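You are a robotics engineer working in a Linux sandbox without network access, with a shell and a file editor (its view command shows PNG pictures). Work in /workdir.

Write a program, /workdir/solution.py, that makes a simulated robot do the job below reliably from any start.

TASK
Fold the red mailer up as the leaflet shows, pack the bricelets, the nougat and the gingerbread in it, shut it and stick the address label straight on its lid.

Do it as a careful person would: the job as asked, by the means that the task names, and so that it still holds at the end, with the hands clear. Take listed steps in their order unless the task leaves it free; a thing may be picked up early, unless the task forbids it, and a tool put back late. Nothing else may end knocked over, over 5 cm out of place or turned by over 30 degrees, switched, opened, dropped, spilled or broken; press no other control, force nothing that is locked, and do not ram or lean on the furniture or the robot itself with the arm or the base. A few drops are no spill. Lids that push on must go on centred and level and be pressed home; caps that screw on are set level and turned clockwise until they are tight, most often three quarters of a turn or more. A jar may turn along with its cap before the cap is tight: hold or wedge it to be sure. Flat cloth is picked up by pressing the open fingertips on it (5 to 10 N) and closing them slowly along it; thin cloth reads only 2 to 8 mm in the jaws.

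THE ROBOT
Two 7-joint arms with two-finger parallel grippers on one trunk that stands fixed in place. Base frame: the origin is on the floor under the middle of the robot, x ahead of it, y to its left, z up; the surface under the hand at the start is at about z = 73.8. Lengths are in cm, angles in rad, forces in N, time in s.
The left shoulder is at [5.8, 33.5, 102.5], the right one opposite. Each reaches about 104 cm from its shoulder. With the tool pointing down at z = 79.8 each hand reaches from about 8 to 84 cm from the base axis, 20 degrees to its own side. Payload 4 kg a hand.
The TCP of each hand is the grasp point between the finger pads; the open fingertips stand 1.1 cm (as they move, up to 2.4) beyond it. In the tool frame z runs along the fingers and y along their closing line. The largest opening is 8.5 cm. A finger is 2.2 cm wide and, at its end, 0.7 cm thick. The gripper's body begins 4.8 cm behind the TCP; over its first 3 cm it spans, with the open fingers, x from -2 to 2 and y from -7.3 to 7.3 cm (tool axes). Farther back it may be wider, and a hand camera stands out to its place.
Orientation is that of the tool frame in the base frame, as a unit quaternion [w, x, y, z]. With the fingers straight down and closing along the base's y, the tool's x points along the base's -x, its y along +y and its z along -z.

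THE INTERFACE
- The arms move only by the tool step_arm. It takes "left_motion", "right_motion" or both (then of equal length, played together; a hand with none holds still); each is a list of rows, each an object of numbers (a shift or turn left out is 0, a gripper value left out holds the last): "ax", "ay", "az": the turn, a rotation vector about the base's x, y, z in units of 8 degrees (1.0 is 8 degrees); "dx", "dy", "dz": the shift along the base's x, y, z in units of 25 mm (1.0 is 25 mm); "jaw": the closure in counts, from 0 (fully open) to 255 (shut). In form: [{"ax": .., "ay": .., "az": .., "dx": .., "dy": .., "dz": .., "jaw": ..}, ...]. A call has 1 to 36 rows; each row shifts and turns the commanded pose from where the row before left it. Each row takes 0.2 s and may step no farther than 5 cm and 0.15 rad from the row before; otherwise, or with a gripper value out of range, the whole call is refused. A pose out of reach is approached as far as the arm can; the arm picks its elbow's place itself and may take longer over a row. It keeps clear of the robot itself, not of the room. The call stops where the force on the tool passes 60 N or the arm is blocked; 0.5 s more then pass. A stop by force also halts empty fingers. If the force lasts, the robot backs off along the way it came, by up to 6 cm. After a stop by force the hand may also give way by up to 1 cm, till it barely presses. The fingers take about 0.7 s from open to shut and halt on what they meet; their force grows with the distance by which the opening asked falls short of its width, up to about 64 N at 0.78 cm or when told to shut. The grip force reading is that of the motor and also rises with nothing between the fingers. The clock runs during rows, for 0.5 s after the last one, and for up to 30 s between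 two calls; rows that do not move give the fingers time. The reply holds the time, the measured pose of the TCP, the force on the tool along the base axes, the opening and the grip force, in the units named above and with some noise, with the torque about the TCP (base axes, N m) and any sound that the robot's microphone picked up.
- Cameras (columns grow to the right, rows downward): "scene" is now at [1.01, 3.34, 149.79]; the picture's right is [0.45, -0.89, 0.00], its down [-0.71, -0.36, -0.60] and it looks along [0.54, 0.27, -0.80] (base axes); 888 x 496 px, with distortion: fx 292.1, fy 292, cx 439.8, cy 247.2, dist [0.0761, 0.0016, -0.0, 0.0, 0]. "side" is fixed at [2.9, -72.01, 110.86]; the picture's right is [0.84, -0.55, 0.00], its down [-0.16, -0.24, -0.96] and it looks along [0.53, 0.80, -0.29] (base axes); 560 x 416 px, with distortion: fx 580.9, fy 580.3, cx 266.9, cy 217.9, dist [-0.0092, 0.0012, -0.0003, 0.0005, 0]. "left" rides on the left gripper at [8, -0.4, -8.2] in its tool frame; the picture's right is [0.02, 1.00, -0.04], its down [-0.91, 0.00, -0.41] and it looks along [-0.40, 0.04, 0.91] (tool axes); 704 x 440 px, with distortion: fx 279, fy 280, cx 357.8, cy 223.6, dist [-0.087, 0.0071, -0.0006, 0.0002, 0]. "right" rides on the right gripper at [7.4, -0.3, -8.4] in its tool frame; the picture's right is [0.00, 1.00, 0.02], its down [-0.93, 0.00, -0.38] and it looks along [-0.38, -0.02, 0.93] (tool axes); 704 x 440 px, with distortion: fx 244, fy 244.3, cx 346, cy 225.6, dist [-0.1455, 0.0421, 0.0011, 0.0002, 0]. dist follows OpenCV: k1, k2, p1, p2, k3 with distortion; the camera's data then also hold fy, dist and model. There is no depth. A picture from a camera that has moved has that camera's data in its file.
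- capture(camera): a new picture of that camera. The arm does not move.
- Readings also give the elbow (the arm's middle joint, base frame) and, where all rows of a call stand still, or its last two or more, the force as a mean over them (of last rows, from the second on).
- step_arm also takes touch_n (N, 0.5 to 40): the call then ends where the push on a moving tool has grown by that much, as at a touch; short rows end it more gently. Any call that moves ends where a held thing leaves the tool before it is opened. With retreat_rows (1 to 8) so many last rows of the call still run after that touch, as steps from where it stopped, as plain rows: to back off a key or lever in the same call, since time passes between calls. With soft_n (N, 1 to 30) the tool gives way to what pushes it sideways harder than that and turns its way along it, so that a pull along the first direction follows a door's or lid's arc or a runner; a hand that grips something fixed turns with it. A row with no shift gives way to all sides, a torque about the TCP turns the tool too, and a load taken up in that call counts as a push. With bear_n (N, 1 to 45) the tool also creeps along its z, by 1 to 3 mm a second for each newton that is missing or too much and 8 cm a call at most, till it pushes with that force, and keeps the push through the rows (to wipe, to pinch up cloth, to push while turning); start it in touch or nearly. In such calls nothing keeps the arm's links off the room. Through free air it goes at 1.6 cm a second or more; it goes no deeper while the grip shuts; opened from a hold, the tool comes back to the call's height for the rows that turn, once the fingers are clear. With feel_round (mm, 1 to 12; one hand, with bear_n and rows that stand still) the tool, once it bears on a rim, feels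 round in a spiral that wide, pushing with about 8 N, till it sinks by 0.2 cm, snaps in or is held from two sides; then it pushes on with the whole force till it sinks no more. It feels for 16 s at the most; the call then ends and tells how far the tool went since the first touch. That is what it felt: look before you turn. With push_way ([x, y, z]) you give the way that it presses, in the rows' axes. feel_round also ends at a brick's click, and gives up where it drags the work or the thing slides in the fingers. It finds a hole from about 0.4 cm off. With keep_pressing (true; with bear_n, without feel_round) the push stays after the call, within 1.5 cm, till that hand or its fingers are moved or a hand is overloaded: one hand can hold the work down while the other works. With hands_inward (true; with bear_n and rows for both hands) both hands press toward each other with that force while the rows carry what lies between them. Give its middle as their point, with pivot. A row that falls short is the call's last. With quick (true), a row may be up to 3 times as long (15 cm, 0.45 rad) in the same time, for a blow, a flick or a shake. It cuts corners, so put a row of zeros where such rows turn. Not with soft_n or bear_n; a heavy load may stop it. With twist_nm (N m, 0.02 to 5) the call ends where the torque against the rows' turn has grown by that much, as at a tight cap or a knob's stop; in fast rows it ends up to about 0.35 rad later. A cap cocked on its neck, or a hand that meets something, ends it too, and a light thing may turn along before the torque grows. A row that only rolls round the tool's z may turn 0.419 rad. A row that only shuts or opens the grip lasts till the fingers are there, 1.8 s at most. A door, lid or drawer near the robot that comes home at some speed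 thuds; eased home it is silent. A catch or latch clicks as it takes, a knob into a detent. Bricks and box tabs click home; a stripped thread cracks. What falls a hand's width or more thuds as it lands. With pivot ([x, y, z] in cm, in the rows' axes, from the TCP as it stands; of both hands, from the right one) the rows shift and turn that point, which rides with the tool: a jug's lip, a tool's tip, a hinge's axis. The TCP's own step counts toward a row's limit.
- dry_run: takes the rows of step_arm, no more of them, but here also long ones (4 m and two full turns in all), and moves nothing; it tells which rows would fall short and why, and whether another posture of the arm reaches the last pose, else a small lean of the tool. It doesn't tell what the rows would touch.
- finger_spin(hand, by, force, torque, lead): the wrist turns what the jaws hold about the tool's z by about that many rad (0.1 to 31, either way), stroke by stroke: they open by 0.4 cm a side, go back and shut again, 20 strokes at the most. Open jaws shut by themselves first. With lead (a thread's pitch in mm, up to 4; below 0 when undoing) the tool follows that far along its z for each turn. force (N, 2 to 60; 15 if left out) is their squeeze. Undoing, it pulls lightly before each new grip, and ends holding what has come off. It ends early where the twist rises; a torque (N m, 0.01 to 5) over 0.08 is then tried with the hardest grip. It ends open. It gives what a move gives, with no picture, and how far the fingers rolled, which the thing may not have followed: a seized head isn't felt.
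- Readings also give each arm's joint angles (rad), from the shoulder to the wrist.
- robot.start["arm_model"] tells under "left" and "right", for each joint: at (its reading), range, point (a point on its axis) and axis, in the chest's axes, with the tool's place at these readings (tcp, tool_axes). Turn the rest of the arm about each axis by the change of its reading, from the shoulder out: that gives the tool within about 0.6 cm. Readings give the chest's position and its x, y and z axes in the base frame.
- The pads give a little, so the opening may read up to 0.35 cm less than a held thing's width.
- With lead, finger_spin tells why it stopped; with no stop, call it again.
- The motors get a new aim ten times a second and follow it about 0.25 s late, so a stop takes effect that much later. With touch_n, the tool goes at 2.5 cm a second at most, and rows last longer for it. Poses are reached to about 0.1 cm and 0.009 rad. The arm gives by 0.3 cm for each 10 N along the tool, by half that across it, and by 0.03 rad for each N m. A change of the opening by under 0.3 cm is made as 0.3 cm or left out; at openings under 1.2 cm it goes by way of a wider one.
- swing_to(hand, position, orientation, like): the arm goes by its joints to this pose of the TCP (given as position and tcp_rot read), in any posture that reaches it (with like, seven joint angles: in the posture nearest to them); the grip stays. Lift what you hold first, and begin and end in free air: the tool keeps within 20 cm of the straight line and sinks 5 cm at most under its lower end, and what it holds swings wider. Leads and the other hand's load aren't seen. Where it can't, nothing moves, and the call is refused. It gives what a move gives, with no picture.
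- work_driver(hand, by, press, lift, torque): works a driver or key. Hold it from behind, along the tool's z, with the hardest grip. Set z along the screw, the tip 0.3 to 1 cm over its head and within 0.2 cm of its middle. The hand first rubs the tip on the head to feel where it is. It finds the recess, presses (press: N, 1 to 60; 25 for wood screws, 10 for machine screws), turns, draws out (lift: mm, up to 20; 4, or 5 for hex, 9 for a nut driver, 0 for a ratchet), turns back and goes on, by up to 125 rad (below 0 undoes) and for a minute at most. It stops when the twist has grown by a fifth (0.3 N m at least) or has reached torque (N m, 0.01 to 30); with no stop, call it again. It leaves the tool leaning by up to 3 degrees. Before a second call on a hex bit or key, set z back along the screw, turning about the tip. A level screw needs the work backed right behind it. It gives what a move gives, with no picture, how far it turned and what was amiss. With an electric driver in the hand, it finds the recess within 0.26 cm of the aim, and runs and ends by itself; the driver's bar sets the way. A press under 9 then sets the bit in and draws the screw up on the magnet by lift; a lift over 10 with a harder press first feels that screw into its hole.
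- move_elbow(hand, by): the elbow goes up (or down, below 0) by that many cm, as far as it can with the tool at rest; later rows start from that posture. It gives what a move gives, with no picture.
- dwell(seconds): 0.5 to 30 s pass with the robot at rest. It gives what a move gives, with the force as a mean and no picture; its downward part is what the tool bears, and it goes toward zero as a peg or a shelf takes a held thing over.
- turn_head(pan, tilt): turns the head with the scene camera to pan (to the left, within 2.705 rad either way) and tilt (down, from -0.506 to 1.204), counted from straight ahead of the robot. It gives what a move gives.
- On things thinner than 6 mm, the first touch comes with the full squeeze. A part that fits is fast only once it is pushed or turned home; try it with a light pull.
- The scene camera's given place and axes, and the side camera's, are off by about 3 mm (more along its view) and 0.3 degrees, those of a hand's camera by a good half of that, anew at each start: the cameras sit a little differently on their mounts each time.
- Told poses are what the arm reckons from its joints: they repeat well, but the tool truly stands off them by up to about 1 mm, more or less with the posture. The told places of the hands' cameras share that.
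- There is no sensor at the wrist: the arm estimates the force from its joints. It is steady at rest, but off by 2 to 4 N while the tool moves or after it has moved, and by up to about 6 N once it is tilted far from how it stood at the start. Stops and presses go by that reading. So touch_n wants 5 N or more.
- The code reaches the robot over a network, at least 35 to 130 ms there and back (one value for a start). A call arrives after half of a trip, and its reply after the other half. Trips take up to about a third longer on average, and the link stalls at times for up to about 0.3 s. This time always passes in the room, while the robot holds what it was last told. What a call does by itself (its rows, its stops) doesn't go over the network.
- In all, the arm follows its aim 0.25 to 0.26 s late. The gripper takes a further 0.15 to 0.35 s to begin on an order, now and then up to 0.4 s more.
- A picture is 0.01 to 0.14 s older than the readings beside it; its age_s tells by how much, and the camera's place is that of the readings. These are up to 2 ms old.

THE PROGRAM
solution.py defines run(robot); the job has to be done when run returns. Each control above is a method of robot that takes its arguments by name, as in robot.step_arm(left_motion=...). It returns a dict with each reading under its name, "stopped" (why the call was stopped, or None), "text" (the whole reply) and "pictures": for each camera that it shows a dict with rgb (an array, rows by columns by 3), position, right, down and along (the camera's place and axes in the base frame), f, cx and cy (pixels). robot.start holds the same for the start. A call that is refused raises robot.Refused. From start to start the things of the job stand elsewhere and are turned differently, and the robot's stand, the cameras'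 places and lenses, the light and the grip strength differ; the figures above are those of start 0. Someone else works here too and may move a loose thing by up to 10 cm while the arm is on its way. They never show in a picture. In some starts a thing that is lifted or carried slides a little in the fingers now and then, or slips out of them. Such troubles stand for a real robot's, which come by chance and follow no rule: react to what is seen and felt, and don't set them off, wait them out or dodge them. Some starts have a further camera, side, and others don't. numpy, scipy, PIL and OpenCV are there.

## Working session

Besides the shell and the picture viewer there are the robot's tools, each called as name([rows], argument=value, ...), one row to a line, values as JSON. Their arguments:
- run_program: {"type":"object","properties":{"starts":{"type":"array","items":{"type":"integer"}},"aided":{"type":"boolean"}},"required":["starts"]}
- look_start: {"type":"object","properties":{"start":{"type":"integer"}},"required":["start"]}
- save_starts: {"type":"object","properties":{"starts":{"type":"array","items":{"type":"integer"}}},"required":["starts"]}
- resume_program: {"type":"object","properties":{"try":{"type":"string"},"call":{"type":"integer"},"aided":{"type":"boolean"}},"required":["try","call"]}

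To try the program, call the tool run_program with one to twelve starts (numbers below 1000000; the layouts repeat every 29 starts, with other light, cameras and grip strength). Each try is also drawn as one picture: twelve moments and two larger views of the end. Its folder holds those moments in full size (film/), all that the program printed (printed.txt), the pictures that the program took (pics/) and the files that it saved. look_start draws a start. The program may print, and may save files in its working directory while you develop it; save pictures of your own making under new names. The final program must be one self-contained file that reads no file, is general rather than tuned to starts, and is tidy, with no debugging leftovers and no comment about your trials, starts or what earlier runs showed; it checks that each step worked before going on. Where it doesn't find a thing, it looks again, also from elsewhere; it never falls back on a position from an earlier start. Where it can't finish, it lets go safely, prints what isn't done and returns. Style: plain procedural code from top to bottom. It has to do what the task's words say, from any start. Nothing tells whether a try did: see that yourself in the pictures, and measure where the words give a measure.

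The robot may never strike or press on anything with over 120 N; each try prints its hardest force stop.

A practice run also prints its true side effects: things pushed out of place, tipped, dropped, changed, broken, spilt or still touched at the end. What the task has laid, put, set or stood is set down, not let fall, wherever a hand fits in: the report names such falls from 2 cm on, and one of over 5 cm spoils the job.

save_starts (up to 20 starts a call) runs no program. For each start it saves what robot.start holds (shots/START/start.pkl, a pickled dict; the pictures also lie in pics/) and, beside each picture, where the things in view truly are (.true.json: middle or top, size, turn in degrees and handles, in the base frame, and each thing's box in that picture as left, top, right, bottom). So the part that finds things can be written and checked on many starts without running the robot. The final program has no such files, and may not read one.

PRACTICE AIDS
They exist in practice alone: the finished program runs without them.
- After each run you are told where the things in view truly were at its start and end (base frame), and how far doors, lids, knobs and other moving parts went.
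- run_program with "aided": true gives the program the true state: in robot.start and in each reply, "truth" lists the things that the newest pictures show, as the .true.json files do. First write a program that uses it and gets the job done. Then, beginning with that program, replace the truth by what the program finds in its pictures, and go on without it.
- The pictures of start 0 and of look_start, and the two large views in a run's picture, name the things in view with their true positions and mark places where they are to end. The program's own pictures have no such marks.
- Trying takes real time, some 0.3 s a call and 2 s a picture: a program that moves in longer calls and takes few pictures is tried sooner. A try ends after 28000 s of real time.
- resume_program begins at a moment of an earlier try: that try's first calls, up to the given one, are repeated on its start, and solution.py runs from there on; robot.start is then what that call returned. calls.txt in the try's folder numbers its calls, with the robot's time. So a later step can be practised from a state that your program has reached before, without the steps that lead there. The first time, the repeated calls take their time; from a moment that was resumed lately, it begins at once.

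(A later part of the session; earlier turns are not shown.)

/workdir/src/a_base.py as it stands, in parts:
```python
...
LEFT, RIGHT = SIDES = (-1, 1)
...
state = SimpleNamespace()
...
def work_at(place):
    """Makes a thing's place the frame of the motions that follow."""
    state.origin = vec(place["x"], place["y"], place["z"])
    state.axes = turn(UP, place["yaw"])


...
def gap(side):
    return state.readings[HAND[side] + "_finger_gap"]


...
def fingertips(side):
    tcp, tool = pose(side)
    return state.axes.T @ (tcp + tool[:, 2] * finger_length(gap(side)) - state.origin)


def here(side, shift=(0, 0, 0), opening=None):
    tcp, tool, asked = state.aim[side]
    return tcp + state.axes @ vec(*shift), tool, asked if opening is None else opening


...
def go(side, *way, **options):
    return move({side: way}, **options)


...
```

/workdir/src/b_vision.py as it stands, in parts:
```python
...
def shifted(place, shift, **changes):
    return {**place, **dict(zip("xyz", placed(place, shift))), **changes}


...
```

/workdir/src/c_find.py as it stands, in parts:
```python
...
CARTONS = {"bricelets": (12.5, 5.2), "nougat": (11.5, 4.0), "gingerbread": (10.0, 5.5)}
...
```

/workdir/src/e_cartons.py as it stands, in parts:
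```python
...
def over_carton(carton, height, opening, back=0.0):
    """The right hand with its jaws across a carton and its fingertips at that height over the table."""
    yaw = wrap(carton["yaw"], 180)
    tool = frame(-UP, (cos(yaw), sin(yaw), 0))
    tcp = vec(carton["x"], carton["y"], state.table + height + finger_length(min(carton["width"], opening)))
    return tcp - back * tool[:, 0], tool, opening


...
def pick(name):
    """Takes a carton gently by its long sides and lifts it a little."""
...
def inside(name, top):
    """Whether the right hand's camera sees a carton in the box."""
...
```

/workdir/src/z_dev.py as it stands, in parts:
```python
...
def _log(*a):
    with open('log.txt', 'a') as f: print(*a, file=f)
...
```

run_program(starts=[2,5,6,7,8,9], aided=true)

```text
start 2: the program ran to its end; ended at 793 s after 424 calls; force stops 0; side effects: bricelets was let fall 3 cm into its place; picture: runs/050_start2/film.png
truly, at the start (base frame, cm): red mailer middle [49.1, -9.3, 75.0], turned -109.0 degrees; bricelets middle [42.6, -31.4, 76.0], turned 1.0 degrees; red mailer inside top [49.5, -9.4, 75.1], turned -109.0 degrees; nougat middle [59.8, -35.7, 75.7], turned 103.0 degrees; gingerbread middle [70.1, -37.6, 75.7], turned -128.0 degrees; address label middle [47.0, 33.5, 82.4], turned -98.0 degrees; red mailer right inner wall middle [42.4, -28.8, 75.0], turned to -0.1 degrees (shut 90.0, open 0.0); red mailer left front ear middle [44.1, 4.8, 75.0], turned to -0.0 degrees (shut 90.0, open 0.0); red mailer right wall top middle [43.7, -25.2, 75.0], turned to -0.1 degrees (shut 90.0, open 0.0); red mailer right outer wall middle [44.9, -21.6, 75.0], turned to 0.1 degrees (shut 90.0, open 0.0); red mailer left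 wall top middle [54.5, 6.6, 75.0], turned to -0.0 degrees (shut 90.0, open 0.0); red mailer left inner wall middle [55.7, 10.1, 75.0], turned to -0.0 degrees (shut 90.0, open 0.0); red mailer left outer wall middle [53.3, 2.9, 75.0], turned to 0.0 degrees (shut 90.0, open 0.0); red mailer right back ear middle [54.1, -23.4, 75.0], turned to 0.0 degrees (shut 90.0, open 0.0); red mailer right front ear middle [36.5, -17.4, 75.0], turned to 0.0 degrees (shut 90.0, open 0.0); red mailer front wall middle [40.2, -6.3, 75.0], turned to 0.0 degrees (shut 90.0, open 0.0)
truly, at the end (base frame, cm): red mailer middle [51.9, 0.3, 75.0], turned -82.0 degrees; bricelets middle [52.7, -1.1, 76.0], turned 126.0 degrees; red mailer inside top [52.3, 0.4, 75.1], turned -82.0 degrees; nougat middle [53.0, -1.8, 77.6], turned -46.0 degrees; gingerbread middle [52.6, -1.6, 79.2], turned -48.0 degrees; address label middle [52.9, -1.9, 82.1], turned -91.0 degrees; label feeder middle [50.4, 33.2, 78.7], turned -99.0 degrees; red mailer left wall top middle [50.6, 9.3, 82.2], turned to 82.7 degrees (shut 90.0, open 0.0); red mailer right wall top middle [53.3, -8.7, 82.2], turned to 89.4 degrees (shut 90.0, open 0.0); red mailer left outer wall middle [50.6, 9.6, 78.6], turned to 89.6 degrees (shut 90.0, open 0.0); red mailer left lid wing middle [51.3, 8.5, 79.3], turned to 96.0 degrees (shut 90.0, open 0.0); red mailer left back ear middle [54.0, 9.8, 78.6], turned to 89.5 degrees (shut 90.0, open 0.0); red mailer left inner wall middle [50.7, 9.1, 78.7], turned to 96.7 degrees (shut 90.0, open 0.0); red mailer right front ear middle [49.8, -9.2, 78.6], turned to 89.5 degrees (shut 90.0, open 0.0); red mailer left front ear middle [47.2, 8.8, 78.6], turned to 89.5 degrees (shut 90.0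, open 0.0); red mailer right outer wall middle [53.3, -8.9, 78.6], turned to 89.6 degrees (shut 90.0, open 0.0)
truly, parts that move: red mailer right inner wall turns from 90 (shut) to 0 (open) degrees: -0.1 at the start, -0.5 to 103.2 on the way, 90.9 at the end; red mailer left front ear turns from 90 (shut) to 0 (open) degrees: -0 at the start, -0 to 146.9 on the way, 89.5 at the end; red mailer right wall top turns from 90 (shut) to 0 (open) degrees: -0.1 at the start, -0.2 to 101.9 on the way, 89.4 at the end; red mailer right outer wall turns from 90 (shut) to 0 (open) degrees: 0.1 at the start, -0.5 to 90.3 on the way, 89.6 at the end; red mailer left wall top turns from 90 (shut) to 0 (open) degrees: -0 at the start, -0 to 100.6 on the way, 82.7 at the end; red mailer left inner wall turns from 90 (shut) to 0 (open) degrees: -0 at the start, -0 to 107.9 on the way, 96.7 at the end; red mailer left outer wall turns from 90 (shut) to 0 (open) degrees: 0 at the start, -3.4 to 90 on the way, 89.6 at the end; red mailer right back ear turns from 90 (shut) to 0 (open) degrees: 0 at the start, -49.5 to 154.5 on the way, 89.5 at the end
Stopped: the label does not lie straight on the lid. Not done: stick the label on.

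start 5: the program ran to its end; ended at 481 s after 269 calls; force stops 0; side effects: none; picture: runs/050_start5/film.png
truly, at the start (base frame, cm): red mailer middle [45.9, 5.7, 73.5], turned -64.0 degrees; bricelets middle [44.4, -33.2, 74.3], turned 59.0 degrees; red mailer inside top [46.3, 5.9, 73.6], turned -64.0 degrees; nougat middle [54.7, -27.4, 74.2], turned -74.0 degrees; gingerbread middle [63.7, -30.4, 74.2], turned -114.0 degrees; address label middle [51.4, 39.2, 81.0], turned -88.0 degrees; red mailer right inner wall middle [55.1, -12.7, 73.5], turned to 0.0 degrees (shut 90.0, open 0.0); red mailer left back ear middle [49.0, 20.4, 73.5], turned to 0.0 degrees (shut 90.0, open 0.0); red mailer right wall top middle [53.4, -9.3, 73.5], turned to 0.0 degrees (shut 90.0, open 0.0); red mailer left lid wing middle [57.8, 24.2, 73.5], turned to 0.0 degrees (shut 90.0, open 0.0); red mailer left outer wall middle [40.1, 17.3, 73.5], turned to -0.0 degrees (shut 90.0, open 0.0); red mailer back wall middle [54.4, 10.0, 73.5], turned to -0.0 degrees (shut 90.0, open 0.0); red mailer left wall top middle [38.4, 20.8, 73.5], turned to 0.0 degrees (shut 90.0, open 0.0); red mailer lid middle [62.7, 14.1, 73.5], turned to 0.0 degrees (shut 90.0, open 0.0); label feeder middle [55.1, 39.4, 77.2], turned -88.0 degrees; red mailer left inner wall middle [36.8, 24.1, 73.5], turned to 0.0 degrees (shut 90.0, open 0.0)
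truly, at the end (base frame, cm): red mailer middle [73.0, -6.6, 73.5], turned 94.0 degrees; bricelets middle [73.8, -5.8, 74.5], turned -81.0 degrees; red mailer inside top [72.6, -6.6, 73.6], turned 94.0 degrees; nougat middle [73.9, -5.7, 76.1], turned -82.0 degrees; gingerbread middle [63.7, -30.4, 74.2], turned -114.0 degrees; address label middle [51.4, 39.2, 81.0], turned -88.0 degrees; red mailer right lid wing middle [67.3, 4.3, 86.5], turned to 1.3 degrees (shut 90.0, open 0.0); red mailer right wall top middle [72.4, 2.5, 80.8], turned to 81.0 degrees (shut 90.0, open 0.0); red mailer lid middle [68.0, -6.9, 86.5], turned to 5.6 degrees (shut 90.0, open 0.0); red mailer right back ear middle [69.2, 2.3, 76.9], turned to 89.5 degrees (shut 90.0, open 0.0); red mailer right inner wall middle [72.4, 2.2, 77.3], turned to 98.3 degrees (shut 90.0, open 0.0); red mailer right outer wall middle [72.4, 2.7, 77.2], turned to 89.7 degrees (shut 90.0, open 0.0); red mailer tuck flap middle [70.1, -6.8, 95.1], turned to 20.5 degrees (shut 90.0, open 0.0); red mailer right front ear middle [76.0, 2.7, 77.3], turned to 89.5 degrees (shut 90.0, open 0.0); red mailer back wall middle [67.2, -7.0, 77.2], turned to 91.1 degrees (shut 90.0, open 0.0); red mailer front wall middle [79.2, -6.2, 77.1], turned to 83.6 degrees (shut 90.0, open 0.0)
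truly, parts that move: red mailer right inner wall turns from 90 (shut) to 0 (open) degrees: 0 at the start, 0 to 107.7 on the way, 98.3 at the end; red mailer left back ear turns from 90 (shut) to 0 (open) degrees: 0 at the start, -33.9 to 150.7 on the way, 89.5 at the end; red mailer right wall top turns from 90 (shut) to 0 (open) degrees: 0 at the start, 0 to 101.3 on the way, 81 at the end; red mailer left lid wing turns from 90 (shut) to 0 (open) degrees: 0 at the start, 0 to 1.6 on the way, 1.3 at the end; red mailer left outer wall turns from 90 (shut) to 0 (open) degrees: -0 at the start, -0.5 to 90.3 on the way, 89.6 at the end; red mailer back wall turns from 90 (shut) to 0 (open) degrees: -0 at the start, -0 to 155 on the way, 91.1 at the end; red mailer left wall top turns from 90 (shut) to 0 (open) degrees: 0 at the start, -0.2 to 102.4 on the way, 83.1 at the end; red mailer lid turns from 90 (shut) to 0 (open) degrees: 0 at the start, -1.5 to 17.2 on the way, 5.6 at the end
The right hand could not be lifted clear: a pose is out of reach
Stopped: a pose is out of reach. Not done: pack the nougat, pack the gingerbread, fold the wings, fold the tuck, shut the lid, take the label, stick the label on.

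start 6: the program ran to its end; ended at 792 s after 412 calls; force stops 0; side effects: none; picture: runs/050_start6/film.png
truly, at the start (base frame, cm): red mailer middle [58.0, 1.2, 75.0], turned -93.0 degrees; bricelets middle [49.7, -32.3, 75.7], turned -101.0 degrees; red mailer inside top [58.4, 1.1, 75.1], turned -93.0 degrees; nougat middle [58.0, -36.7, 75.7], turned -109.0 degrees; gingerbread middle [73.8, -37.2, 75.7], turned 1.0 degrees; address label middle [67.7, 35.7, 82.4], turned -60.0 degrees; red mailer left front ear middle [49.3, 13.3, 75.0], turned to -0.0 degrees (shut 90.0, open 0.0); red mailer front wall middle [48.6, 1.6, 75.0], turned to 0.0 degrees (shut 90.0, open 0.0); red mailer left outer wall middle [58.6, 14.1, 75.0], turned to -0.0 degrees (shut 90.0, open 0.0); red mailer left wall top middle [58.8, 17.9, 75.0], turned to 0.0 degrees (shut 90.0, open 0.0); red mailer right inner wall middle [57.1, -19.4, 75.0], turned to 0.0 degrees (shut 90.0, open 0.0); red mailer left inner wall middle [58.9, 21.7, 75.0], turned to 0.0 degrees (shut 90.0, open 0.0); red mailer right wall top middle [57.3, -15.6, 75.0], turned to 0.0 degrees (shut 90.0, open 0.0); red mailer right front ear middle [48.2, -10.1, 75.0], turned to -0.0 degrees (shut 90.0, open 0.0); red mailer right outer wall middle [57.5, -11.8, 75.0], turned to -0.0 degrees (shut 90.0, open 0.0); red mailer left back ear middle [67.8, 12.4, 75.0], turned to 0.0 degrees (shut 90.0, open 0.0)
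truly, at the end (base frame, cm): red mailer middle [52.9, 0.2, 75.0], turned -97.0 degrees; bricelets middle [53.2, 3.2, 75.9], turned -98.0 degrees; red mailer inside top [53.3, 0.2, 75.1], turned -97.0 degrees; nougat middle [52.8, 4.8, 77.6], turned -104.0 degrees; gingerbread middle [52.9, 5.3, 79.2], turned 74.0 degrees; address label middle [52.8, -1.8, 82.1], turned -96.0 degrees; red mailer left inner wall middle [55.0, 16.6, 79.2], turned to 5.4 degrees (shut 90.0, open 0.0); red mailer right wall top middle [51.8, -8.8, 82.2], turned to 82.5 degrees (shut 90.0, open 0.0); red mailer left lid wing middle [54.2, 10.7, 80.2], turned to 41.6 degrees (shut 90.0, open 0.0); red mailer left front ear middle [49.7, 11.9, 78.6], turned to 36.5 degrees (shut 90.0, open 0.0); red mailer left wall top middle [55.0, 16.7, 75.4], turned to 83.8 degrees (shut 90.0, open 0.0); red mailer right outer wall middle [51.8, -9.0, 78.6], turned to 89.7 degrees (shut 90.0, open 0.0); red mailer left back ear middle [58.6, 10.9, 78.4], turned to 35.0 degrees (shut 90.0, open 0.0); red mailer right lid wing middle [52.0, -7.9, 79.3], turned to 96.6 degrees (shut 90.0, open 0.0); red mailer right inner wall middle [51.9, -8.5, 78.7], turned to 96.8 degrees (shut 90.0, open 0.0); red mailer right front ear middle [48.2, -8.3, 78.7], turned to 89.9 degrees (shut 90.0, open 0.0)
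truly, parts that move: red mailer left front ear turns from 90 (shut) to 0 (open) degrees: -0 at the start, -0 to 142.2 on the way, 36.5 at the end; red mailer front wall turns from 90 (shut) to 0 (open) degrees: 0 at the start, -34.2 to 128 on the way, 83.5 at the end; red mailer left outer wall turns from 90 (shut) to 0 (open) degrees: -0 at the start, -0.4 to 90.3 on the way, 1.5 at the end; red mailer left wall top turns from 90 (shut) to 0 (open) degrees: 0 at the start, -0.3 to 143.7 on the way, 83.8 at the end; red mailer right inner wall turns from 90 (shut) to 0 (open) degrees: 0 at the start, 0 to 107.1 on the way, 96.8 at the end; red mailer left inner wall turns from 90 (shut) to 0 (open) degrees: 0 at the start, -27.3 to 98.5 on the way, 5.4 at the end; red mailer right wall top turns from 90 (shut) to 0 (open) degrees: 0 at the start, 0 to 103.9 on the way, 82.5 at the end; red mailer right front ear turns from 90 (shut) to 0 (open) degrees: -0 at the start, -0 to 144.1 on the way, 89.9 at the end
The mailer is folded, packed, shut and labelled.

start 7: the program ran to its end; ended at 482 s after 267 calls; force stops 0; side effects: none; picture: runs/050_start7/film.png
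truly, at the start (base frame, cm): red mailer middle [53.3, 5.5, 73.1], turned -114.0 degrees; bricelets middle [50.4, -33.8, 73.9], turned 142.0 degrees; red mailer inside top [53.7, 5.4, 73.2], turned -114.0 degrees; nougat middle [60.8, -28.5, 73.8], turned -87.0 degrees; gingerbread middle [70.1, -24.7, 73.8], turned -76.0 degrees; address label middle [61.4, 40.5, 80.5], turned -92.0 degrees; red mailer front wall middle [44.7, 9.4, 73.1], turned to 0.0 degrees (shut 90.0, open 0.0); red mailer left front ear middle [49.6, 20.0, 73.1], turned to -0.0 degrees (shut 90.0, open 0.0); red mailer right inner wall middle [44.9, -13.2, 73.1], turned to 0.0 degrees (shut 90.0, open 0.0); red mailer right front ear middle [40.0, -1.4, 73.1], turned to -0.0 degrees (shut 90.0, open 0.0); red mailer right wall top middle [46.5, -9.8, 73.1], turned to 0.0 degrees (shut 90.0, open 0.0); red mailer left outer wall middle [58.6, 17.4, 73.1], turned to -0.0 degrees (shut 90.0, open 0.0); red mailer right outer wall middle [48.0, -6.3, 73.1], turned to -0.0 degrees (shut 90.0, open 0.0); red mailer left wall top middle [60.1, 20.9, 73.1], turned to 0.0 degrees (shut 90.0, open 0.0); red mailer right back ear middle [57.0, -8.9, 73.1], turned to 0.0 degrees (shut 90.0, open 0.0); red mailer back wall middle [61.9, 1.7, 73.1], turned to -0.0 degrees (shut 90.0, open 0.0)
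truly, at the end (base frame, cm): red mailer middle [53.6, 3.6, 73.1], turned -89.0 degrees; bricelets middle [53.9, 3.7, 74.1], turned -90.0 degrees; red mailer inside top [54.0, 3.6, 73.2], turned -89.0 degrees; nougat middle [53.6, 3.6, 75.7], turned 90.0 degrees; gingerbread middle [71.4, -28.5, 73.8], turned -76.0 degrees; address label middle [61.4, 40.5, 80.5], turned -92.0 degrees; red mailer left lid wing middle [59.8, 14.9, 86.1], turned to 1.3 degrees (shut 90.0, open 0.0); red mailer tuck flap middle [60.3, 3.7, 95.1], turned to -0.0 degrees (shut 90.0, open 0.0); red mailer left wall top middle [53.6, 12.7, 80.3], turned to 81.1 degrees (shut 90.0, open 0.0); red mailer right lid wing middle [60.0, -7.6, 86.1], turned to 1.4 degrees (shut 90.0, open 0.0); red mailer left front ear middle [49.9, 12.7, 76.8], turned to 89.5 degrees (shut 90.0, open 0.0); red mailer lid middle [60.0, 3.6, 86.0], turned to 0.2 degrees (shut 90.0, open 0.0); red mailer left outer wall middle [53.5, 12.9, 76.7], turned to 89.6 degrees (shut 90.0, open 0.0); red mailer left inner wall middle [53.6, 12.4, 76.8], turned to 98.2 degrees (shut 90.0, open 0.0); label feeder middle [65.2, 40.3, 76.8], turned -92.0 degrees; red mailer left back ear middle [56.9, 12.7, 76.6], turned to 89.5 degrees (shut 90.0, open 0.0)
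truly, parts that move: red mailer front wall turns from 90 (shut) to 0 (open) degrees: 0 at the start, -35.8 to 127.9 on the way, 83.6 at the end; red mailer left front ear turns from 90 (shut) to 0 (open) degrees: -0 at the start, -0 to 143.7 on the way, 89.5 at the end; red mailer right inner wall turns from 90 (shut) to 0 (open) degrees: 0 at the start, 0 to 102.2 on the way, 95.9 at the end; red mailer right front ear turns from 90 (shut) to 0 (open) degrees: -0 at the start, -0 to 143.7 on the way, 89.6 at the end; red mailer right wall top turns from 90 (shut) to 0 (open) degrees: 0 at the start, 0 to 103.6 on the way, 83.5 at the end; red mailer left outer wall turns from 90 (shut) to 0 (open) degrees: -0 at the start, -0.5 to 90.3 on the way, 89.6 at the end; red mailer right outer wall turns from 90 (shut) to 0 (open) degrees: -0 at the start, -4.2 to 90.3 on the way, 89.6 at the end; red mailer left wall top turns from 90 (shut) to 0 (open) degrees: 0 at the start, -0.2 to 102.5 on the way, 81.1 at the end
Stopped: the nougat is not in sight. Not done: pack the nougat, pack the gingerbread, fold the wings, fold the tuck, shut the lid, take the label, stick the label on.

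start 8: the program ran to its end; ended at 474 s after 272 calls; force stops 0; side effects: gp nougat broken; bricelets was let fall 3 cm into its place; picture: runs/050_start8/film.png
truly, at the start (base frame, cm): red mailer middle [42.6, -8.3, 75.1], turned -80.0 degrees; bricelets middle [38.1, -42.1, 75.8], turned -103.0 degrees; red mailer inside top [43.0, -8.2, 75.2], turned -80.0 degrees; nougat middle [46.1, -43.3, 75.7], turned -84.0 degrees; gingerbread middle [58.6, -38.0, 75.8], turned -58.0 degrees; address label middle [40.2, 30.2, 82.5], turned -58.0 degrees; red mailer left back ear middle [49.7, 4.9, 75.1], turned to 0.0 degrees (shut 90.0, open 0.0); red mailer left outer wall middle [40.3, 4.5, 75.1], turned to -0.0 degrees (shut 90.0, open 0.0); red mailer left wall top middle [39.6, 8.2, 75.1], turned to 0.0 degrees (shut 90.0, open 0.0); red mailer left inner wall middle [39.0, 11.9, 75.1], turned to 0.0 degrees (shut 90.0, open 0.0); red mailer back wall middle [51.9, -6.6, 75.1], turned to -0.0 degrees (shut 90.0, open 0.0); red mailer left lid wing middle [59.2, 6.1, 75.1], turned to 0.0 degrees (shut 90.0, open 0.0); red mailer left front ear middle [31.4, 1.6, 75.1], turned to -0.0 degrees (shut 90.0, open 0.0); red mailer lid middle [61.1, -5.0, 75.1], turned to 0.0 degrees (shut 90.0, open 0.0); red mailer front wall middle [33.3, -9.9, 75.1], turned to 0.0 degrees (shut 90.0, open 0.0); label feeder middle [43.4, 32.3, 78.7], turned -58.0 degrees
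truly, at the end (base frame, cm): red mailer middle [53.4, -5.0, 75.1], turned -90.0 degrees; bricelets middle [53.2, -5.0, 76.0], turned -90.0 degrees; red mailer inside top [53.8, -5.0, 75.2], turned -90.0 degrees; nougat middle [53.4, -4.9, 77.6], turned 90.0 degrees; gingerbread middle [58.6, -38.0, 75.8], turned -58.0 degrees; address label middle [40.2, 30.2, 82.5], turned -58.0 degrees; red mailer right lid wing middle [59.6, -16.3, 88.1], turned to 1.4 degrees (shut 90.0, open 0.0); red mailer tuck flap middle [59.9, -5.0, 97.0], turned to -0.0 degrees (shut 90.0, open 0.0); label feeder middle [43.4, 32.3, 78.7], turned -58.0 degrees; red mailer right wall top middle [53.4, -14.1, 82.3], turned to 73.2 degrees (shut 90.0, open 0.0); red mailer left lid wing middle [59.6, 6.2, 88.1], turned to 1.4 degrees (shut 90.0, open 0.0); red mailer lid middle [59.7, -5.0, 88.0], turned to 0.3 degrees (shut 90.0, open 0.0); red mailer right outer wall middle [53.4, -14.4, 78.7], turned to 89.7 degrees (shut 90.0, open 0.0); red mailer right inner wall middle [53.4, -13.8, 78.9], turned to 104.6 degrees (shut 90.0, open 0.0); red mailer right front ear middle [50.2, -14.1, 78.5], turned to 89.5 degrees (shut 90.0, open 0.0); red mailer right back ear middle [56.8, -14.1, 78.6], turned to 89.5 degrees (shut 90.0, open 0.0)
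truly, parts that move: red mailer left back ear turns from 90 (shut) to 0 (open) degrees: 0 at the start, -49.3 to 152.4 on the way, 89.5 at the end; red mailer left outer wall turns from 90 (shut) to 0 (open) degrees: -0 at the start, -2.5 to 90.3 on the way, 89.7 at the end; red mailer left wall top turns from 90 (shut) to 0 (open) degrees: 0 at the start, 0 to 104 on the way, 81.7 at the end; red mailer left inner wall turns from 90 (shut) to 0 (open) degrees: 0 at the start, 0 to 106.8 on the way, 97.7 at the end; red mailer back wall turns from 90 (shut) to 0 (open) degrees: -0 at the start, -0 to 157.9 on the way, 88.2 at the end; red mailer left lid wing turns from 90 (shut) to 0 (open) degrees: 0 at the start, 0 to 1.8 on the way, 1.4 at the end; red mailer left front ear turns from 90 (shut) to 0 (open) degrees: -0 at the start, -0 to 144.5 on the way, 89.5 at the end; red mailer lid turns from 90 (shut) to 0 (open) degrees: 0 at the start, -0.1 to 7.7 on the way, 0.3 at the end
Stopped: the nougat is not in sight. Not done: pack the nougat, pack the gingerbread, fold the wings, fold the tuck, shut the lid, take the label, stick the label on.

start 9: the program ran to its end; ended at 813 s after 427 calls; force stops 0; side effects: gp ginger broken; bricelets was let fall 2 cm into its place; picture: runs/050_start9/film.png
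truly, at the start (base frame, cm): red mailer middle [58.4, -3.9, 73.9], turned -64.0 degrees; bricelets middle [48.3, -39.5, 74.6], turned 94.0 degrees; red mailer inside top [58.8, -3.7, 74.0], turned -64.0 degrees; nougat middle [59.2, -41.0, 74.6], turned -104.0 degrees; gingerbread middle [67.5, -34.8, 74.6], turned -66.0 degrees; address label middle [57.2, 30.4, 81.3], turned -95.0 degrees; red mailer left front ear middle [44.9, 2.6, 73.9], turned to -0.0 degrees (shut 90.0, open 0.0); red mailer left outer wall middle [52.8, 7.8, 73.9], turned to -0.0 degrees (shut 90.0, open 0.0); red mailer left wall top middle [51.1, 11.2, 73.9], turned to 0.0 degrees (shut 90.0, open 0.0); red mailer left inner wall middle [49.5, 14.6, 73.9], turned to 0.0 degrees (shut 90.0, open 0.0); red mailer front wall middle [49.9, -8.0, 73.9], turned to 0.0 degrees (shut 90.0, open 0.0); red mailer left back ear middle [61.7, 10.7, 73.9], turned to 0.0 degrees (shut 90.0, open 0.0); red mailer back wall middle [66.9, 0.2, 73.9], turned to -0.0 degrees (shut 90.0, open 0.0); red mailer right front ear middle [55.1, -18.5, 73.9], turned to -0.0 degrees (shut 90.0, open 0.0); label feeder middle [61.0, 30.1, 77.5], turned -95.0 degrees; red mailer left lid wing middle [70.5, 14.4, 73.9], turned to 0.0 degrees (shut 90.0, open 0.0)
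truly, at the end (base frame, cm): red mailer middle [52.6, -4.3, 73.9], turned -90.0 degrees; bricelets middle [52.5, -4.5, 74.8], turned -90.0 degrees; red mailer inside top [53.0, -4.3, 74.0], turned -90.0 degrees; nougat middle [52.6, -4.4, 76.5], turned -90.0 degrees; gingerbread middle [52.7, -4.5, 78.2], turned 90.0 degrees; address label middle [52.9, -6.3, 81.0], turned -90.0 degrees; red mailer right wall top middle [52.7, -13.4, 81.1], turned to 82.9 degrees (shut 90.0, open 0.0); label feeder middle [61.0, 30.0, 77.5], turned -95.0 degrees; red mailer right front ear middle [49.0, -13.4, 77.6], turned to 89.7 degrees (shut 90.0, open 0.0); red mailer right outer wall middle [52.7, -13.7, 77.5], turned to 89.7 degrees (shut 90.0, open 0.0); red mailer right lid wing middle [52.7, -12.5, 78.1], turned to 97.8 degrees (shut 90.0, open 0.0); red mailer right inner wall middle [52.7, -13.2, 77.6], turned to 96.5 degrees (shut 90.0, open 0.0); red mailer right back ear middle [55.8, -13.4, 77.3], turned to 89.5 degrees (shut 90.0, open 0.0); red mailer left wall top middle [52.6, 4.8, 81.1], turned to 83.0 degrees (shut 90.0, open 0.0); red mailer lid middle [52.6, -4.3, 80.9], turned to 91.1 degrees (shut 90.0, open 0.0); red mailer left outer wall middle [52.6, 5.0, 77.5], turned to 89.7 degrees (shut 90.0, open 0.0)
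truly, parts that move: red mailer left front ear turns from 90 (shut) to 0 (open) degrees: -0 at the start, -0 to 146.4 on the way, 89.7 at the end; red mailer left outer wall turns from 90 (shut) to 0 (open) degrees: -0 at the start, -3.1 to 90.3 on the way, 89.7 at the end; red mailer left wall top turns from 90 (shut) to 0 (open) degrees: 0 at the start, -0.1 to 102.4 on the way, 83 at the end; red mailer left inner wall turns from 90 (shut) to 0 (open) degrees: 0 at the start, 0 to 103.7 on the way, 96.4 at the end; red mailer front wall turns from 90 (shut) to 0 (open) degrees: 0 at the start, -37.6 to 128.4 on the way, 83.6 at the end; red mailer left back ear turns from 90 (shut) to 0 (open) degrees: 0 at the start, -39.1 to 152.6 on the way, 89.5 at the end; red mailer back wall turns from 90 (shut) to 0 (open) degrees: -0 at the start, -0.8 to 155.6 on the way, 91 at the end; red mailer right front ear turns from 90 (shut) to 0 (open) degrees: -0 at the start, -0 to 142.4 on the way, 89.7 at the end
The mailer is folded, packed, shut and labelled.
```

```bash
cd /workdir && for s in 8 9; do echo "== $s"; W=300 dev/lg 050 $s 1 'squeeze|pack|pick.* (2\.[789]|3\.[012])\) |heard|STOP|^=(bri|nou|gin).*z=(7[6-9]|8)' | sed -E 's/\| \(.*//; s/ x=.* length=[0-9.]+//; s/; the comm.*//' | grep -v 'pack.*g8\.[45]\|^=' | cut -c1-90; done
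```

```text
== 8
STEP 7 pack ('bricelets',) call 187 t 369.8  
#198 squeeze:826 R(36.9 -16.1 0.4) g5.47/0.2 F(-1 0 1) 
#199 squeeze:827 R(36.9 -16.1 0.4) g5.17/8.0 F(-1 0 1) 
#200 pick:854 R(37.0 -16.1 3.0) g5.17/8.6 F(1 0 0) 
#201 pack:881 R(27.1 -2.0 3.5) g5.17/8.4 F(0 1 0) 
#203 pack:885 R(17.9 -2.0 9.5) g5.17/8.6 F(2 0 -1) 
#204 pack:885 R(-0.0 -1.9 9.5) g5.17/7.8 F(0 1 2) 
#205 pack:885 R(0.0 -0.3 7.0) g5.17/8.6 F(0 0 0) 
#206 pack:887 R(-0.0 0.1 3.2) g5.17/7.8 F(1 1 2) 
!STOP stopped in row 2 (right hand): the force on the tool changed by as much as was asked
#207 pack:888 R(-0.0 0.1 3.4) g5.81/0.0 F(1 0 0) 
#208 pack:891 R(0.0 -2.0 11.9) g5.81/0.0 F(1 1 0) 
STEP 8 pack ('nougat',) call 211 t 401.2  
#222 squeeze:826 R(38.2 -8.2 0.4) g4.22/0.1 F(0 -1 0) 
#223 squeeze:827 R(38.2 -8.1 0.4) g3.84/24.9 F(0 -2 1) 
#224 pick:854 R(38.2 -8.2 3.0) g3.80/0.0 F(2 0 0) 
!STOP stopped in row 2 (right hand): the held thing left the tool
!TEXT heard: crack
#237 squeeze:826 R(38.1 -8.8 0.4) g4.22/0.1 F(1 -1 0) 
#238 squeeze:827 R(38.2 -8.7 0.4) g3.72/0.1 F(1 -1 0) 
#239 squeeze:826 R(38.2 -8.7 0.4) g4.10/0.1 F(1 -1 0) 
#240 squeeze:827 R(38.2 -8.7 0.4) g3.72/0.1 F(1 -1 0) 
#241 squeeze:826 R(38.2 -8.7 0.4) g3.99/0.0 F(1 -1 0) 
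#242 squeeze:827 R(38.2 -8.8 0.3) g3.61/0.0 F(2 -1 -1) 
#243 squeeze:826 R(38.2 -8.8 0.4) g3.91/0.0 F(2 -1 -1) 
#244 squeeze:827 R(38.2 -8.8 0.3) g3.53/0.1 F(1 -1 -1) 
#245 squeeze:826 R(38.2 -8.8 0.4) g3.80/0.1 F(1 -1 -1) 
#246 squeeze:827 R(38.2 -8.8 0.4) g3.46/1.5 F(2 -1 0) 
#247 pick:854 R(38.2 -8.8 3.0) g3.46/1.5 F(1 1 0) 
#248 pack:881 R(26.9 -2.0 3.5) g3.46/1.9 F(0 -1 -1) 
#250 pack:885 R(18.1 -2.0 9.4) g3.46/1.7 F(1 0 0) 
#251 pack:885 R(-0.0 -2.0 9.5) g3.46/1.2 F(1 0 0) 
#252 pack:885 R(-0.0 -0.3 7.1) g3.46/1.8 F(1 1 0) 
#253 pack:887 R(-0.0 0.3 2.7) g3.46/1.5 F(-1 1 0) 
#254 pack:888 R(0.0 0.3 2.8) g4.64/0.0 F(-1 1 1) 
#255 pack:891 R(-0.1 -2.1 12.0) g4.64/0.1 F(1 0 0) 
== 9
#36 squeeze:826 R(31.7 -6.4 1.1) g5.25/0.1 F(0 0 0) 
#37 squeeze:827 R(31.7 -6.4 1.1) g5.00/8.4 F(0 0 1) 
STEP 7 pack ('bricelets',) call 226 t 444.8  
#237 squeeze:826 R(35.0 -4.9 0.4) g5.44/0.0 F(1 0 0) 
#238 squeeze:827 R(35.0 -4.9 0.4) g5.14/5.6 F(1 0 0) 
#239 pick:854 R(35.1 -4.9 3.0) g5.14/5.5 F(0 1 -2) 
#240 pack:881 R(26.9 -1.9 3.5) g5.14/5.0 F(1 2 0) 
#242 pack:885 R(18.0 -2.0 9.6) g5.14/5.1 F(0 0 -1) 
#243 pack:885 R(0.1 -1.9 9.5) g5.14/5.3 F(0 0 -1) 
#244 pack:885 R(0.0 -0.3 7.0) g5.14/5.5 F(0 0 -1) 
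#245 pack:887 R(0.0 -0.0 3.3) g5.14/5.2 F(-1 0 1) 
!STOP stopped in row 2 (right hand): the force on the tool changed by as much as was asked
#246 pack:888 R(-0.1 -0.0 3.5) g5.81/0.1 F(-1 0 0) 
#247 pack:891 R(0.0 -2.1 12.0) g5.81/0.1 F(0 1 -1) 
STEP 8 pack ('nougat',) call 250 t 482.8  
#261 squeeze:826 R(36.5 6.3 0.4) g4.40/0.1 F(-1 -1 0) 
#262 squeeze:827 R(36.5 6.3 0.4) g4.07/4.4 F(-1 -1 0) 
#263 pick:854 R(36.5 6.3 2.9) g4.07/5.1 F(0 1 -4) 
#264 pack:881 R(27.0 -2.0 3.5) g4.07/4.0 F(1 0 -2) 
#266 pack:885 R(18.0 -2.0 9.6) g4.07/4.3 F(1 1 -3) 
#267 pack:885 R(-0.1 -1.9 9.4) g4.07/4.5 F(1 -1 -1) 
#268 pack:885 R(0.0 -0.2 7.1) g4.07/4.3 F(-1 -1 -2) 
#269 pack:887 R(-0.0 0.2 2.7) g4.07/4.4 F(-1 0 -2) 
#270 pack:888 R(-0.0 0.2 2.9) g4.77/0.0 F(0 0 0) 
#271 pack:891 R(0.0 -2.0 12.0) g4.81/0.0 F(-1 0 0) 
STEP 9 pack ('gingerbread',) call 274 t 508.0  
#285 squeeze:826 R(32.6 17.8 0.5) g5.29/0.0 F(0 -1 0) 
#286 squeeze:827 R(32.6 17.8 0.4) g4.96/22.1 F(0 -1 0) 
#287 pick:854 R(32.6 17.9 3.0) g4.81/0.1 F(0 0 -1) 
!STOP stopped in row 2 (right hand): the held thing left the tool
!TEXT heard: crack
#300 squeeze:826 R(32.8 17.5 0.4) g5.14/0.0 F(0 0 0) 
#301 squeeze:827 R(32.8 17.5 0.4) g4.88/0.0 F(0 0 0) 
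#302 squeeze:826 R(32.8 17.5 0.4) g5.14/0.0 F(0 0 0) 
#303 squeeze:827 R(32.8 17.5 0.3) g4.77/0.1 F(0 0 0) 
#304 squeeze:826 R(32.8 17.5 0.4) g5.07/0.1 F(0 0 1) 
#305 squeeze:827 R(32.8 17.5 0.3) g4.66/0.2 F(0 0 0) 
#306 squeeze:826 R(32.8 17.5 0.5) g4.96/0.0 F(1 0 0) 
#307 squeeze:827 R(32.8 17.5 0.4) g4.59/1.0 F(0 0 0) 
#308 squeeze:826 R(32.8 17.4 0.4) g4.88/0.0 F(1 0 0) 
#309 squeeze:827 R(32.8 17.4 0.3) g4.55/3.9 F(0 0 1) 
#310 pick:854 R(32.8 17.5 3.1) g4.55/3.9 F(0 1 -1) 
#311 pack:881 R(27.1 -2.0 3.4) g4.55/3.9 F(0 1 0) 
#313 pack:885 R(18.1 -2.0 9.5) g4.55/3.7 F(0 -1 0) 
#314 pack:885 R(-0.1 -2.0 9.4) g4.55/3.7 F(0 0 0) 
#315 pack:885 R(0.0 -0.3 7.0) g4.55/3.6 F(1 0 -1) 
#316 pack:887 R(0.1 0.2 4.2) g4.55/3.7 F(0 -1 0) 
#317 pack:888 R(0.1 0.2 4.5) g5.62/0.1 F(-1 0 0) 
#318 pack:891 R(-0.0 -2.0 12.0) g5.62/0.1 F(0 0 -1) 
```

```bash
cd /workdir
cat > src/x_exp.py <<'E'

def make_room():
    import random
    work_at(state.box); rnd = random.Random(1)
    for name in CARTONS:
        s = pick(name); W = s['width']
        go(RIGHT, over_carton(s, 0.4, state.aim[RIGHT][2]))
        W = min(W, gap(RIGHT) + 0.06); off = 0
        for k in range(110):
            d, step, pre, row = rnd.choice((0.08, 0.15, 0.22, 0.29)), rnd.choice((0.35, 0.6, 1.3)), rnd.choice('ctn'), rnd.choice('jm')
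            G = W - d + step; play = (G - W) / 2; way = -1 if off > 0 else 1
            go(RIGHT, here(RIGHT, opening=G))
            if pre != 'c':
                off += way * (play + 0.15 if pre == 't' else 0.7 * play)
                go(RIGHT, over_carton(shifted(s, (0, off, 0), yaw=s['yaw'] + rnd.uniform(-1.5, 1.5)), 0.4, G), step=0.4)
            t, g0 = state.readings['t'], gap(RIGHT)
            go(RIGHT, here(RIGHT, (0, 0, 0 if row == 'j' else 0.06 * (1 if fingertips(RIGHT)[2] < 0.4 else -1)), W - d))
            F = state.readings['right_grip_force']; tx = state.readings['text']
            _log('EXP', name, d, step, pre, row, f"{W - d:.2f} {g0:.2f} {gap(RIGHT):.2f} {F:.1f} {state.readings['t'] - t:.1f}", int('crack' in tx or 'left the tool' in tx))
            if F < 0.5 and d > 0.2: W -= 0.15


E
dev/mk 1
```

```text
(no output)
```

run_program(starts=[30,4,5], aided=true)

```text
start 30: the program ran to its end; ended at 1027 s after 946 calls; force stops 0; side effects: gp ginger is still touched; picture: runs/051_start30/film.png
truly, at the start (base frame, cm): red mailer middle [50.9, 1.7, 74.2], turned -77.0 degrees; bricelets middle [46.6, -37.8, 75.0], turned 49.0 degrees; red mailer inside top [51.3, 1.8, 74.3], turned -77.0 degrees; nougat middle [56.7, -30.3, 74.9], turned 131.0 degrees; gingerbread middle [70.6, -25.8, 74.9], turned 1.0 degrees; address label middle [56.0, 34.0, 81.6], turned -114.0 degrees; red mailer left back ear middle [57.2, 15.2, 74.2], turned to 0.0 degrees (shut 90.0, open 0.0); red mailer left outer wall middle [47.9, 14.3, 74.2], turned to -0.0 degrees (shut 90.0, open 0.0); red mailer right inner wall middle [55.6, -18.3, 74.2], turned to 0.0 degrees (shut 90.0, open 0.0); red mailer left wall top middle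 [47.0, 18.0, 74.2], turned to 0.0 degrees (shut 90.0, open 0.0); red mailer back wall middle [60.1, 3.9, 74.2], turned to -0.0 degrees (shut 90.0, open 0.0); red mailer right wall top middle [54.7, -14.6, 74.2], turned to 0.0 degrees (shut 90.0, open 0.0); red mailer right front ear middle [44.5, -11.8, 74.2], turned to -0.0 degrees (shut 90.0, open 0.0); red mailer left inner wall middle [46.2, 21.7, 74.2], turned to 0.0 degrees (shut 90.0, open 0.0); red mailer right outer wall middle [53.8, -10.9, 74.2], turned to -0.0 degrees (shut 90.0, open 0.0); red mailer left front ear middle [39.1, 11.0, 74.2], turned to -0.0 degrees (shut 90.0, open 0.0)
truly, at the end (base frame, cm): red mailer middle [50.9, 1.7, 74.2], turned -77.0 degrees; bricelets middle [46.8, -36.2, 75.0], turned 40.0 degrees; red mailer inside top [51.3, 1.8, 74.3], turned -77.0 degrees; nougat middle [57.1, -29.8, 74.9], turned 137.0 degrees; gingerbread middle [71.4, -25.6, 74.9], turned 0.0 degrees; address label middle [56.0, 34.0, 81.6], turned -114.0 degrees; red mailer right inner wall middle [55.6, -18.3, 74.2], turned to 0.0 degrees (shut 90.0, open 0.0); red mailer right wall top middle [54.7, -14.6, 74.2], turned to 0.0 degrees (shut 90.0, open 0.0); red mailer right back ear middle [62.6, -7.6, 74.2], turned to 0.0 degrees (shut 90.0, open 0.0); red mailer right lid wing middle [71.8, -4.9, 74.2], turned to 0.0 degrees (shut 90.0, open 0.0); red mailer right outer wall middle [53.8, -10.9, 74.2], turned to -0.0 degrees (shut 90.0, open 0.0); red mailer right front ear middle [44.5, -11.8, 74.2], turned to -0.0 degrees (shut 90.0, open 0.0); label feeder middle [59.4, 32.5, 77.9], turned -114.0 degrees; red mailer back wall middle [60.1, 3.9, 74.2], turned to -0.0 degrees (shut 90.0, open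 0.0); red mailer lid middle [69.2, 6.0, 74.2], turned to 0.0 degrees (shut 90.0, open 0.0); red mailer left inner wall middle [46.2, 21.7, 74.2], turned to 0.0 degrees (shut 90.0, open 0.0)
truly, parts that move: red mailer left back ear turns from 90 (shut) to 0 (open) degrees: 0 at the start, 0 to 0 on the way, 0 at the end; red mailer left outer wall turns from 90 (shut) to 0 (open) degrees: -0 at the start, -0 to -0 on the way, -0 at the end; red mailer right inner wall turns from 90 (shut) to 0 (open) degrees: 0 at the start, 0 to 0 on the way, 0 at the end; red mailer left wall top turns from 90 (shut) to 0 (open) degrees: 0 at the start, 0 to 0 on the way, 0 at the end; red mailer back wall turns from 90 (shut) to 0 (open) degrees: -0 at the start, -0 to -0 on the way, -0 at the end; red mailer right wall top turns from 90 (shut) to 0 (open) degrees: 0 at the start, 0 to 0 on the way, 0 at the end; red mailer right front ear turns from 90 (shut) to 0 (open) degrees: -0 at the start, -0 to -0 on the way, -0 at the end; red mailer left inner wall turns from 90 (shut) to 0 (open) degrees: 0 at the start, 0 to 0 on the way, 0 at the end
The mailer is folded, packed, shut and labelled.

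start 4: the program ran to its end; ended at 1078 s after 946 calls; force stops 0; side effects: gp ginger is still touched; picture: runs/051_start4/film.png
truly, at the start (base frame, cm): red mailer middle [41.5, -4.6, 74.7], turned -120.0 degrees; bricelets middle [30.1, -39.3, 75.5], turned 134.0 degrees; red mailer inside top [41.8, -4.8, 74.8], turned -120.0 degrees; nougat middle [39.8, -35.6, 75.4], turned -85.0 degrees; gingerbread middle [51.1, -35.3, 75.4], turned -29.0 degrees; address label middle [52.1, 29.3, 82.1], turned -81.0 degrees; red mailer front wall middle [33.3, 0.1, 74.7], turned to 0.0 degrees (shut 90.0, open 0.0); red mailer left front ear middle [39.2, 10.2, 74.7], turned to -0.0 degrees (shut 90.0, open 0.0); red mailer right lid wing middle [52.2, -23.8, 74.7], turned to 0.0 degrees (shut 90.0, open 0.0); red mailer left outer wall middle [47.9, 6.6, 74.7], turned to -0.0 degrees (shut 90.0, open 0.0); red mailer right front ear middle [27.6, -10.1, 74.7], turned to -0.0 degrees (shut 90.0, open 0.0); red mailer back wall middle [49.7, -9.3, 74.7], turned to -0.0 degrees (shut 90.0, open 0.0); red mailer left wall top middle [49.8, 9.9, 74.7], turned to 0.0 degrees (shut 90.0, open 0.0); red mailer right outer wall middle [35.0, -15.9, 74.7], turned to -0.0 degrees (shut 90.0, open 0.0); red mailer left back ear middle [55.3, 0.9, 74.7], turned to 0.0 degrees (shut 90.0, open 0.0); red mailer left inner wall middle [51.7, 13.2, 74.7], turned to 0.0 degrees (shut 90.0, open 0.0)
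truly, at the end (base frame, cm): red mailer middle [41.5, -4.6, 74.7], turned -120.0 degrees; bricelets middle [30.6, -38.5, 75.5], turned 130.0 degrees; red mailer inside top [41.8, -4.8, 74.8], turned -120.0 degrees; nougat middle [40.6, -35.2, 75.4], turned -75.0 degrees; gingerbread middle [51.3, -35.5, 75.4], turned -30.0 degrees; address label middle [52.1, 29.3, 82.1], turned -81.0 degrees; red mailer right lid wing middle [52.2, -23.8, 74.7], turned to 0.0 degrees (shut 90.0, open 0.0); red mailer right back ear middle [43.7, -19.4, 74.7], turned to 0.0 degrees (shut 90.0, open 0.0); red mailer tuck flap middle [65.6, -18.5, 74.7], turned to -0.0 degrees (shut 90.0, open 0.0); red mailer lid middle [57.7, -14.0, 74.7], turned to 0.0 degrees (shut 90.0, open 0.0); red mailer right inner wall middle [31.2, -22.4, 74.7], turned to 0.0 degrees (shut 90.0, open 0.0); red mailer right wall top middle [33.1, -19.2, 74.7], turned to 0.0 degrees (shut 90.0, open 0.0); red mailer right outer wall middle [35.0, -15.9, 74.7], turned to -0.0 degrees (shut 90.0, open 0.0); red mailer back wall middle [49.7, -9.3, 74.7], turned to -0.0 degrees (shut 90.0, open 0.0); label feeder middle [55.8, 29.8, 78.4], turned -81.0 degrees; red mailer left lid wing middle [63.4, -4.3, 74.7], turned to 0.0 degrees (shut 90.0, open 0.0)
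truly, parts that move: red mailer front wall turns from 90 (shut) to 0 (open) degrees: 0 at the start, 0 to 0 on the way, 0 at the end; red mailer left front ear turns from 90 (shut) to 0 (open) degrees: -0 at the start, -0 to -0 on the way, -0 at the end; red mailer right lid wing turns from 90 (shut) to 0 (open) degrees: 0 at the start, 0 to 0 on the way, 0 at the end; red mailer left outer wall turns from 90 (shut) to 0 (open) degrees: -0 at the start, -0 to -0 on the way, -0 at the end; red mailer right front ear turns from 90 (shut) to 0 (open) degrees: -0 at the start, -0 to -0 on the way, -0 at the end; red mailer back wall turns from 90 (shut) to 0 (open) degrees: -0 at the start, -0 to -0 on the way, -0 at the end; red mailer left wall top turns from 90 (shut) to 0 (open) degrees: 0 at the start, 0 to 0 on the way, 0 at the end; red mailer right outer wall turns from 90 (shut) to 0 (open) degrees: -0 at the start, -0 to -0 on the way, -0 at the end
The mailer is folded, packed, shut and labelled.

start 5: the program ran to its end; ended at 1093 s after 953 calls; force stops 0; side effects: gp ginger is still touched; picture: runs/051_start5/film.png
truly, at the start (base frame, cm): red mailer middle [45.9, 5.7, 73.5], turned -64.0 degrees; bricelets middle [44.4, -33.2, 74.3], turned 59.0 degrees; red mailer inside top [46.3, 5.9, 73.6], turned -64.0 degrees; nougat middle [54.7, -27.4, 74.2], turned -74.0 degrees; gingerbread middle [63.7, -30.4, 74.2], turned -114.0 degrees; address label middle [51.4, 39.2, 81.0], turned -88.0 degrees; red mailer right inner wall middle [55.1, -12.7, 73.5], turned to 0.0 degrees (shut 90.0, open 0.0); red mailer left back ear middle [49.0, 20.4, 73.5], turned to 0.0 degrees (shut 90.0, open 0.0); red mailer right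 wall top middle [53.4, -9.3, 73.5], turned to 0.0 degrees (shut 90.0, open 0.0); red mailer left lid wing middle [57.8, 24.2, 73.5], turned to 0.0 degrees (shut 90.0, open 0.0); red mailer left outer wall middle [40.1, 17.3, 73.5], turned to -0.0 degrees (shut 90.0, open 0.0); red mailer back wall middle [54.4, 10.0, 73.5], turned to -0.0 degrees (shut 90.0, open 0.0); red mailer left wall top middle [38.4, 20.8, 73.5], turned to 0.0 degrees (shut 90.0, open 0.0); red mailer lid middle [62.7, 14.1, 73.5], turned to 0.0 degrees (shut 90.0, open 0.0); label feeder middle [55.1, 39.4, 77.2], turned -88.0 degrees; red mailer left inner wall middle [36.8, 24.1, 73.5], turned to 0.0 degrees (shut 90.0, open 0.0)
truly, at the end (base frame, cm): red mailer middle [45.9, 5.7, 73.5], turned -64.0 degrees; bricelets middle [43.7, -31.8, 74.3], turned 46.0 degrees; red mailer inside top [46.3, 5.9, 73.6], turned -64.0 degrees; nougat middle [54.7, -27.7, 74.2], turned -68.0 degrees; gingerbread middle [64.0, -29.7, 74.2], turned -114.0 degrees; address label middle [51.4, 39.2, 81.0], turned -88.0 degrees; red mailer right inner wall middle [55.1, -12.7, 73.5], turned to -0.0 degrees (shut 90.0, open 0.0); red mailer right wall top middle [53.4, -9.3, 73.5], turned to -0.0 degrees (shut 90.0, open 0.0); red mailer right outer wall middle [51.7, -5.9, 73.5], turned to -0.0 degrees (shut 90.0, open 0.0); red mailer right front ear middle [42.8, -8.9, 73.6], turned to 0.0 degrees (shut 90.0, open 0.0); red mailer right back ear middle [59.5, -0.6, 73.6], turned to 0.0 degrees (shut 90.0, open 0.0); label feeder middle [55.1, 39.4, 77.2], turned -88.0 degrees; red mailer left back ear middle [49.0, 20.4, 73.6], turned to 0.0 degrees (shut 90.0, open 0.0); red mailer left lid wing middle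 [57.8, 24.2, 73.6], turned to 0.0 degrees (shut 90.0, open 0.0); red mailer right lid wing middle [67.8, 4.1, 73.6], turned to 0.0 degrees (shut 90.0, open 0.0); red mailer left inner wall middle [36.8, 24.1, 73.6], turned to -0.0 degrees (shut 90.0, open 0.0)
truly, parts that move: red mailer right inner wall turns from 90 (shut) to 0 (open) degrees: 0 at the start, 0 to 0 on the way, -0 at the end; red mailer left back ear turns from 90 (shut) to 0 (open) degrees: 0 at the start, 0 to 0 on the way, 0 at the end; red mailer right wall top turns from 90 (shut) to 0 (open) degrees: 0 at the start, 0 to 0 on the way, -0 at the end; red mailer left lid wing turns from 90 (shut) to 0 (open) degrees: 0 at the start, 0 to 0 on the way, 0 at the end; red mailer left outer wall turns from 90 (shut) to 0 (open) degrees: -0 at the start, -0 to -0 on the way, 0 at the end; red mailer back wall turns from 90 (shut) to 0 (open) degrees: -0 at the start, -0 to -0 on the way, -0 at the end; red mailer left wall top turns from 90 (shut) to 0 (open) degrees: 0 at the start, 0 to 0 on the way, -0 at the end; red mailer lid turns from 90 (shut) to 0 (open) degrees: 0 at the start, 0 to 0 on the way, 0 at the end
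The mailer is folded, packed, shut and labelled.
```

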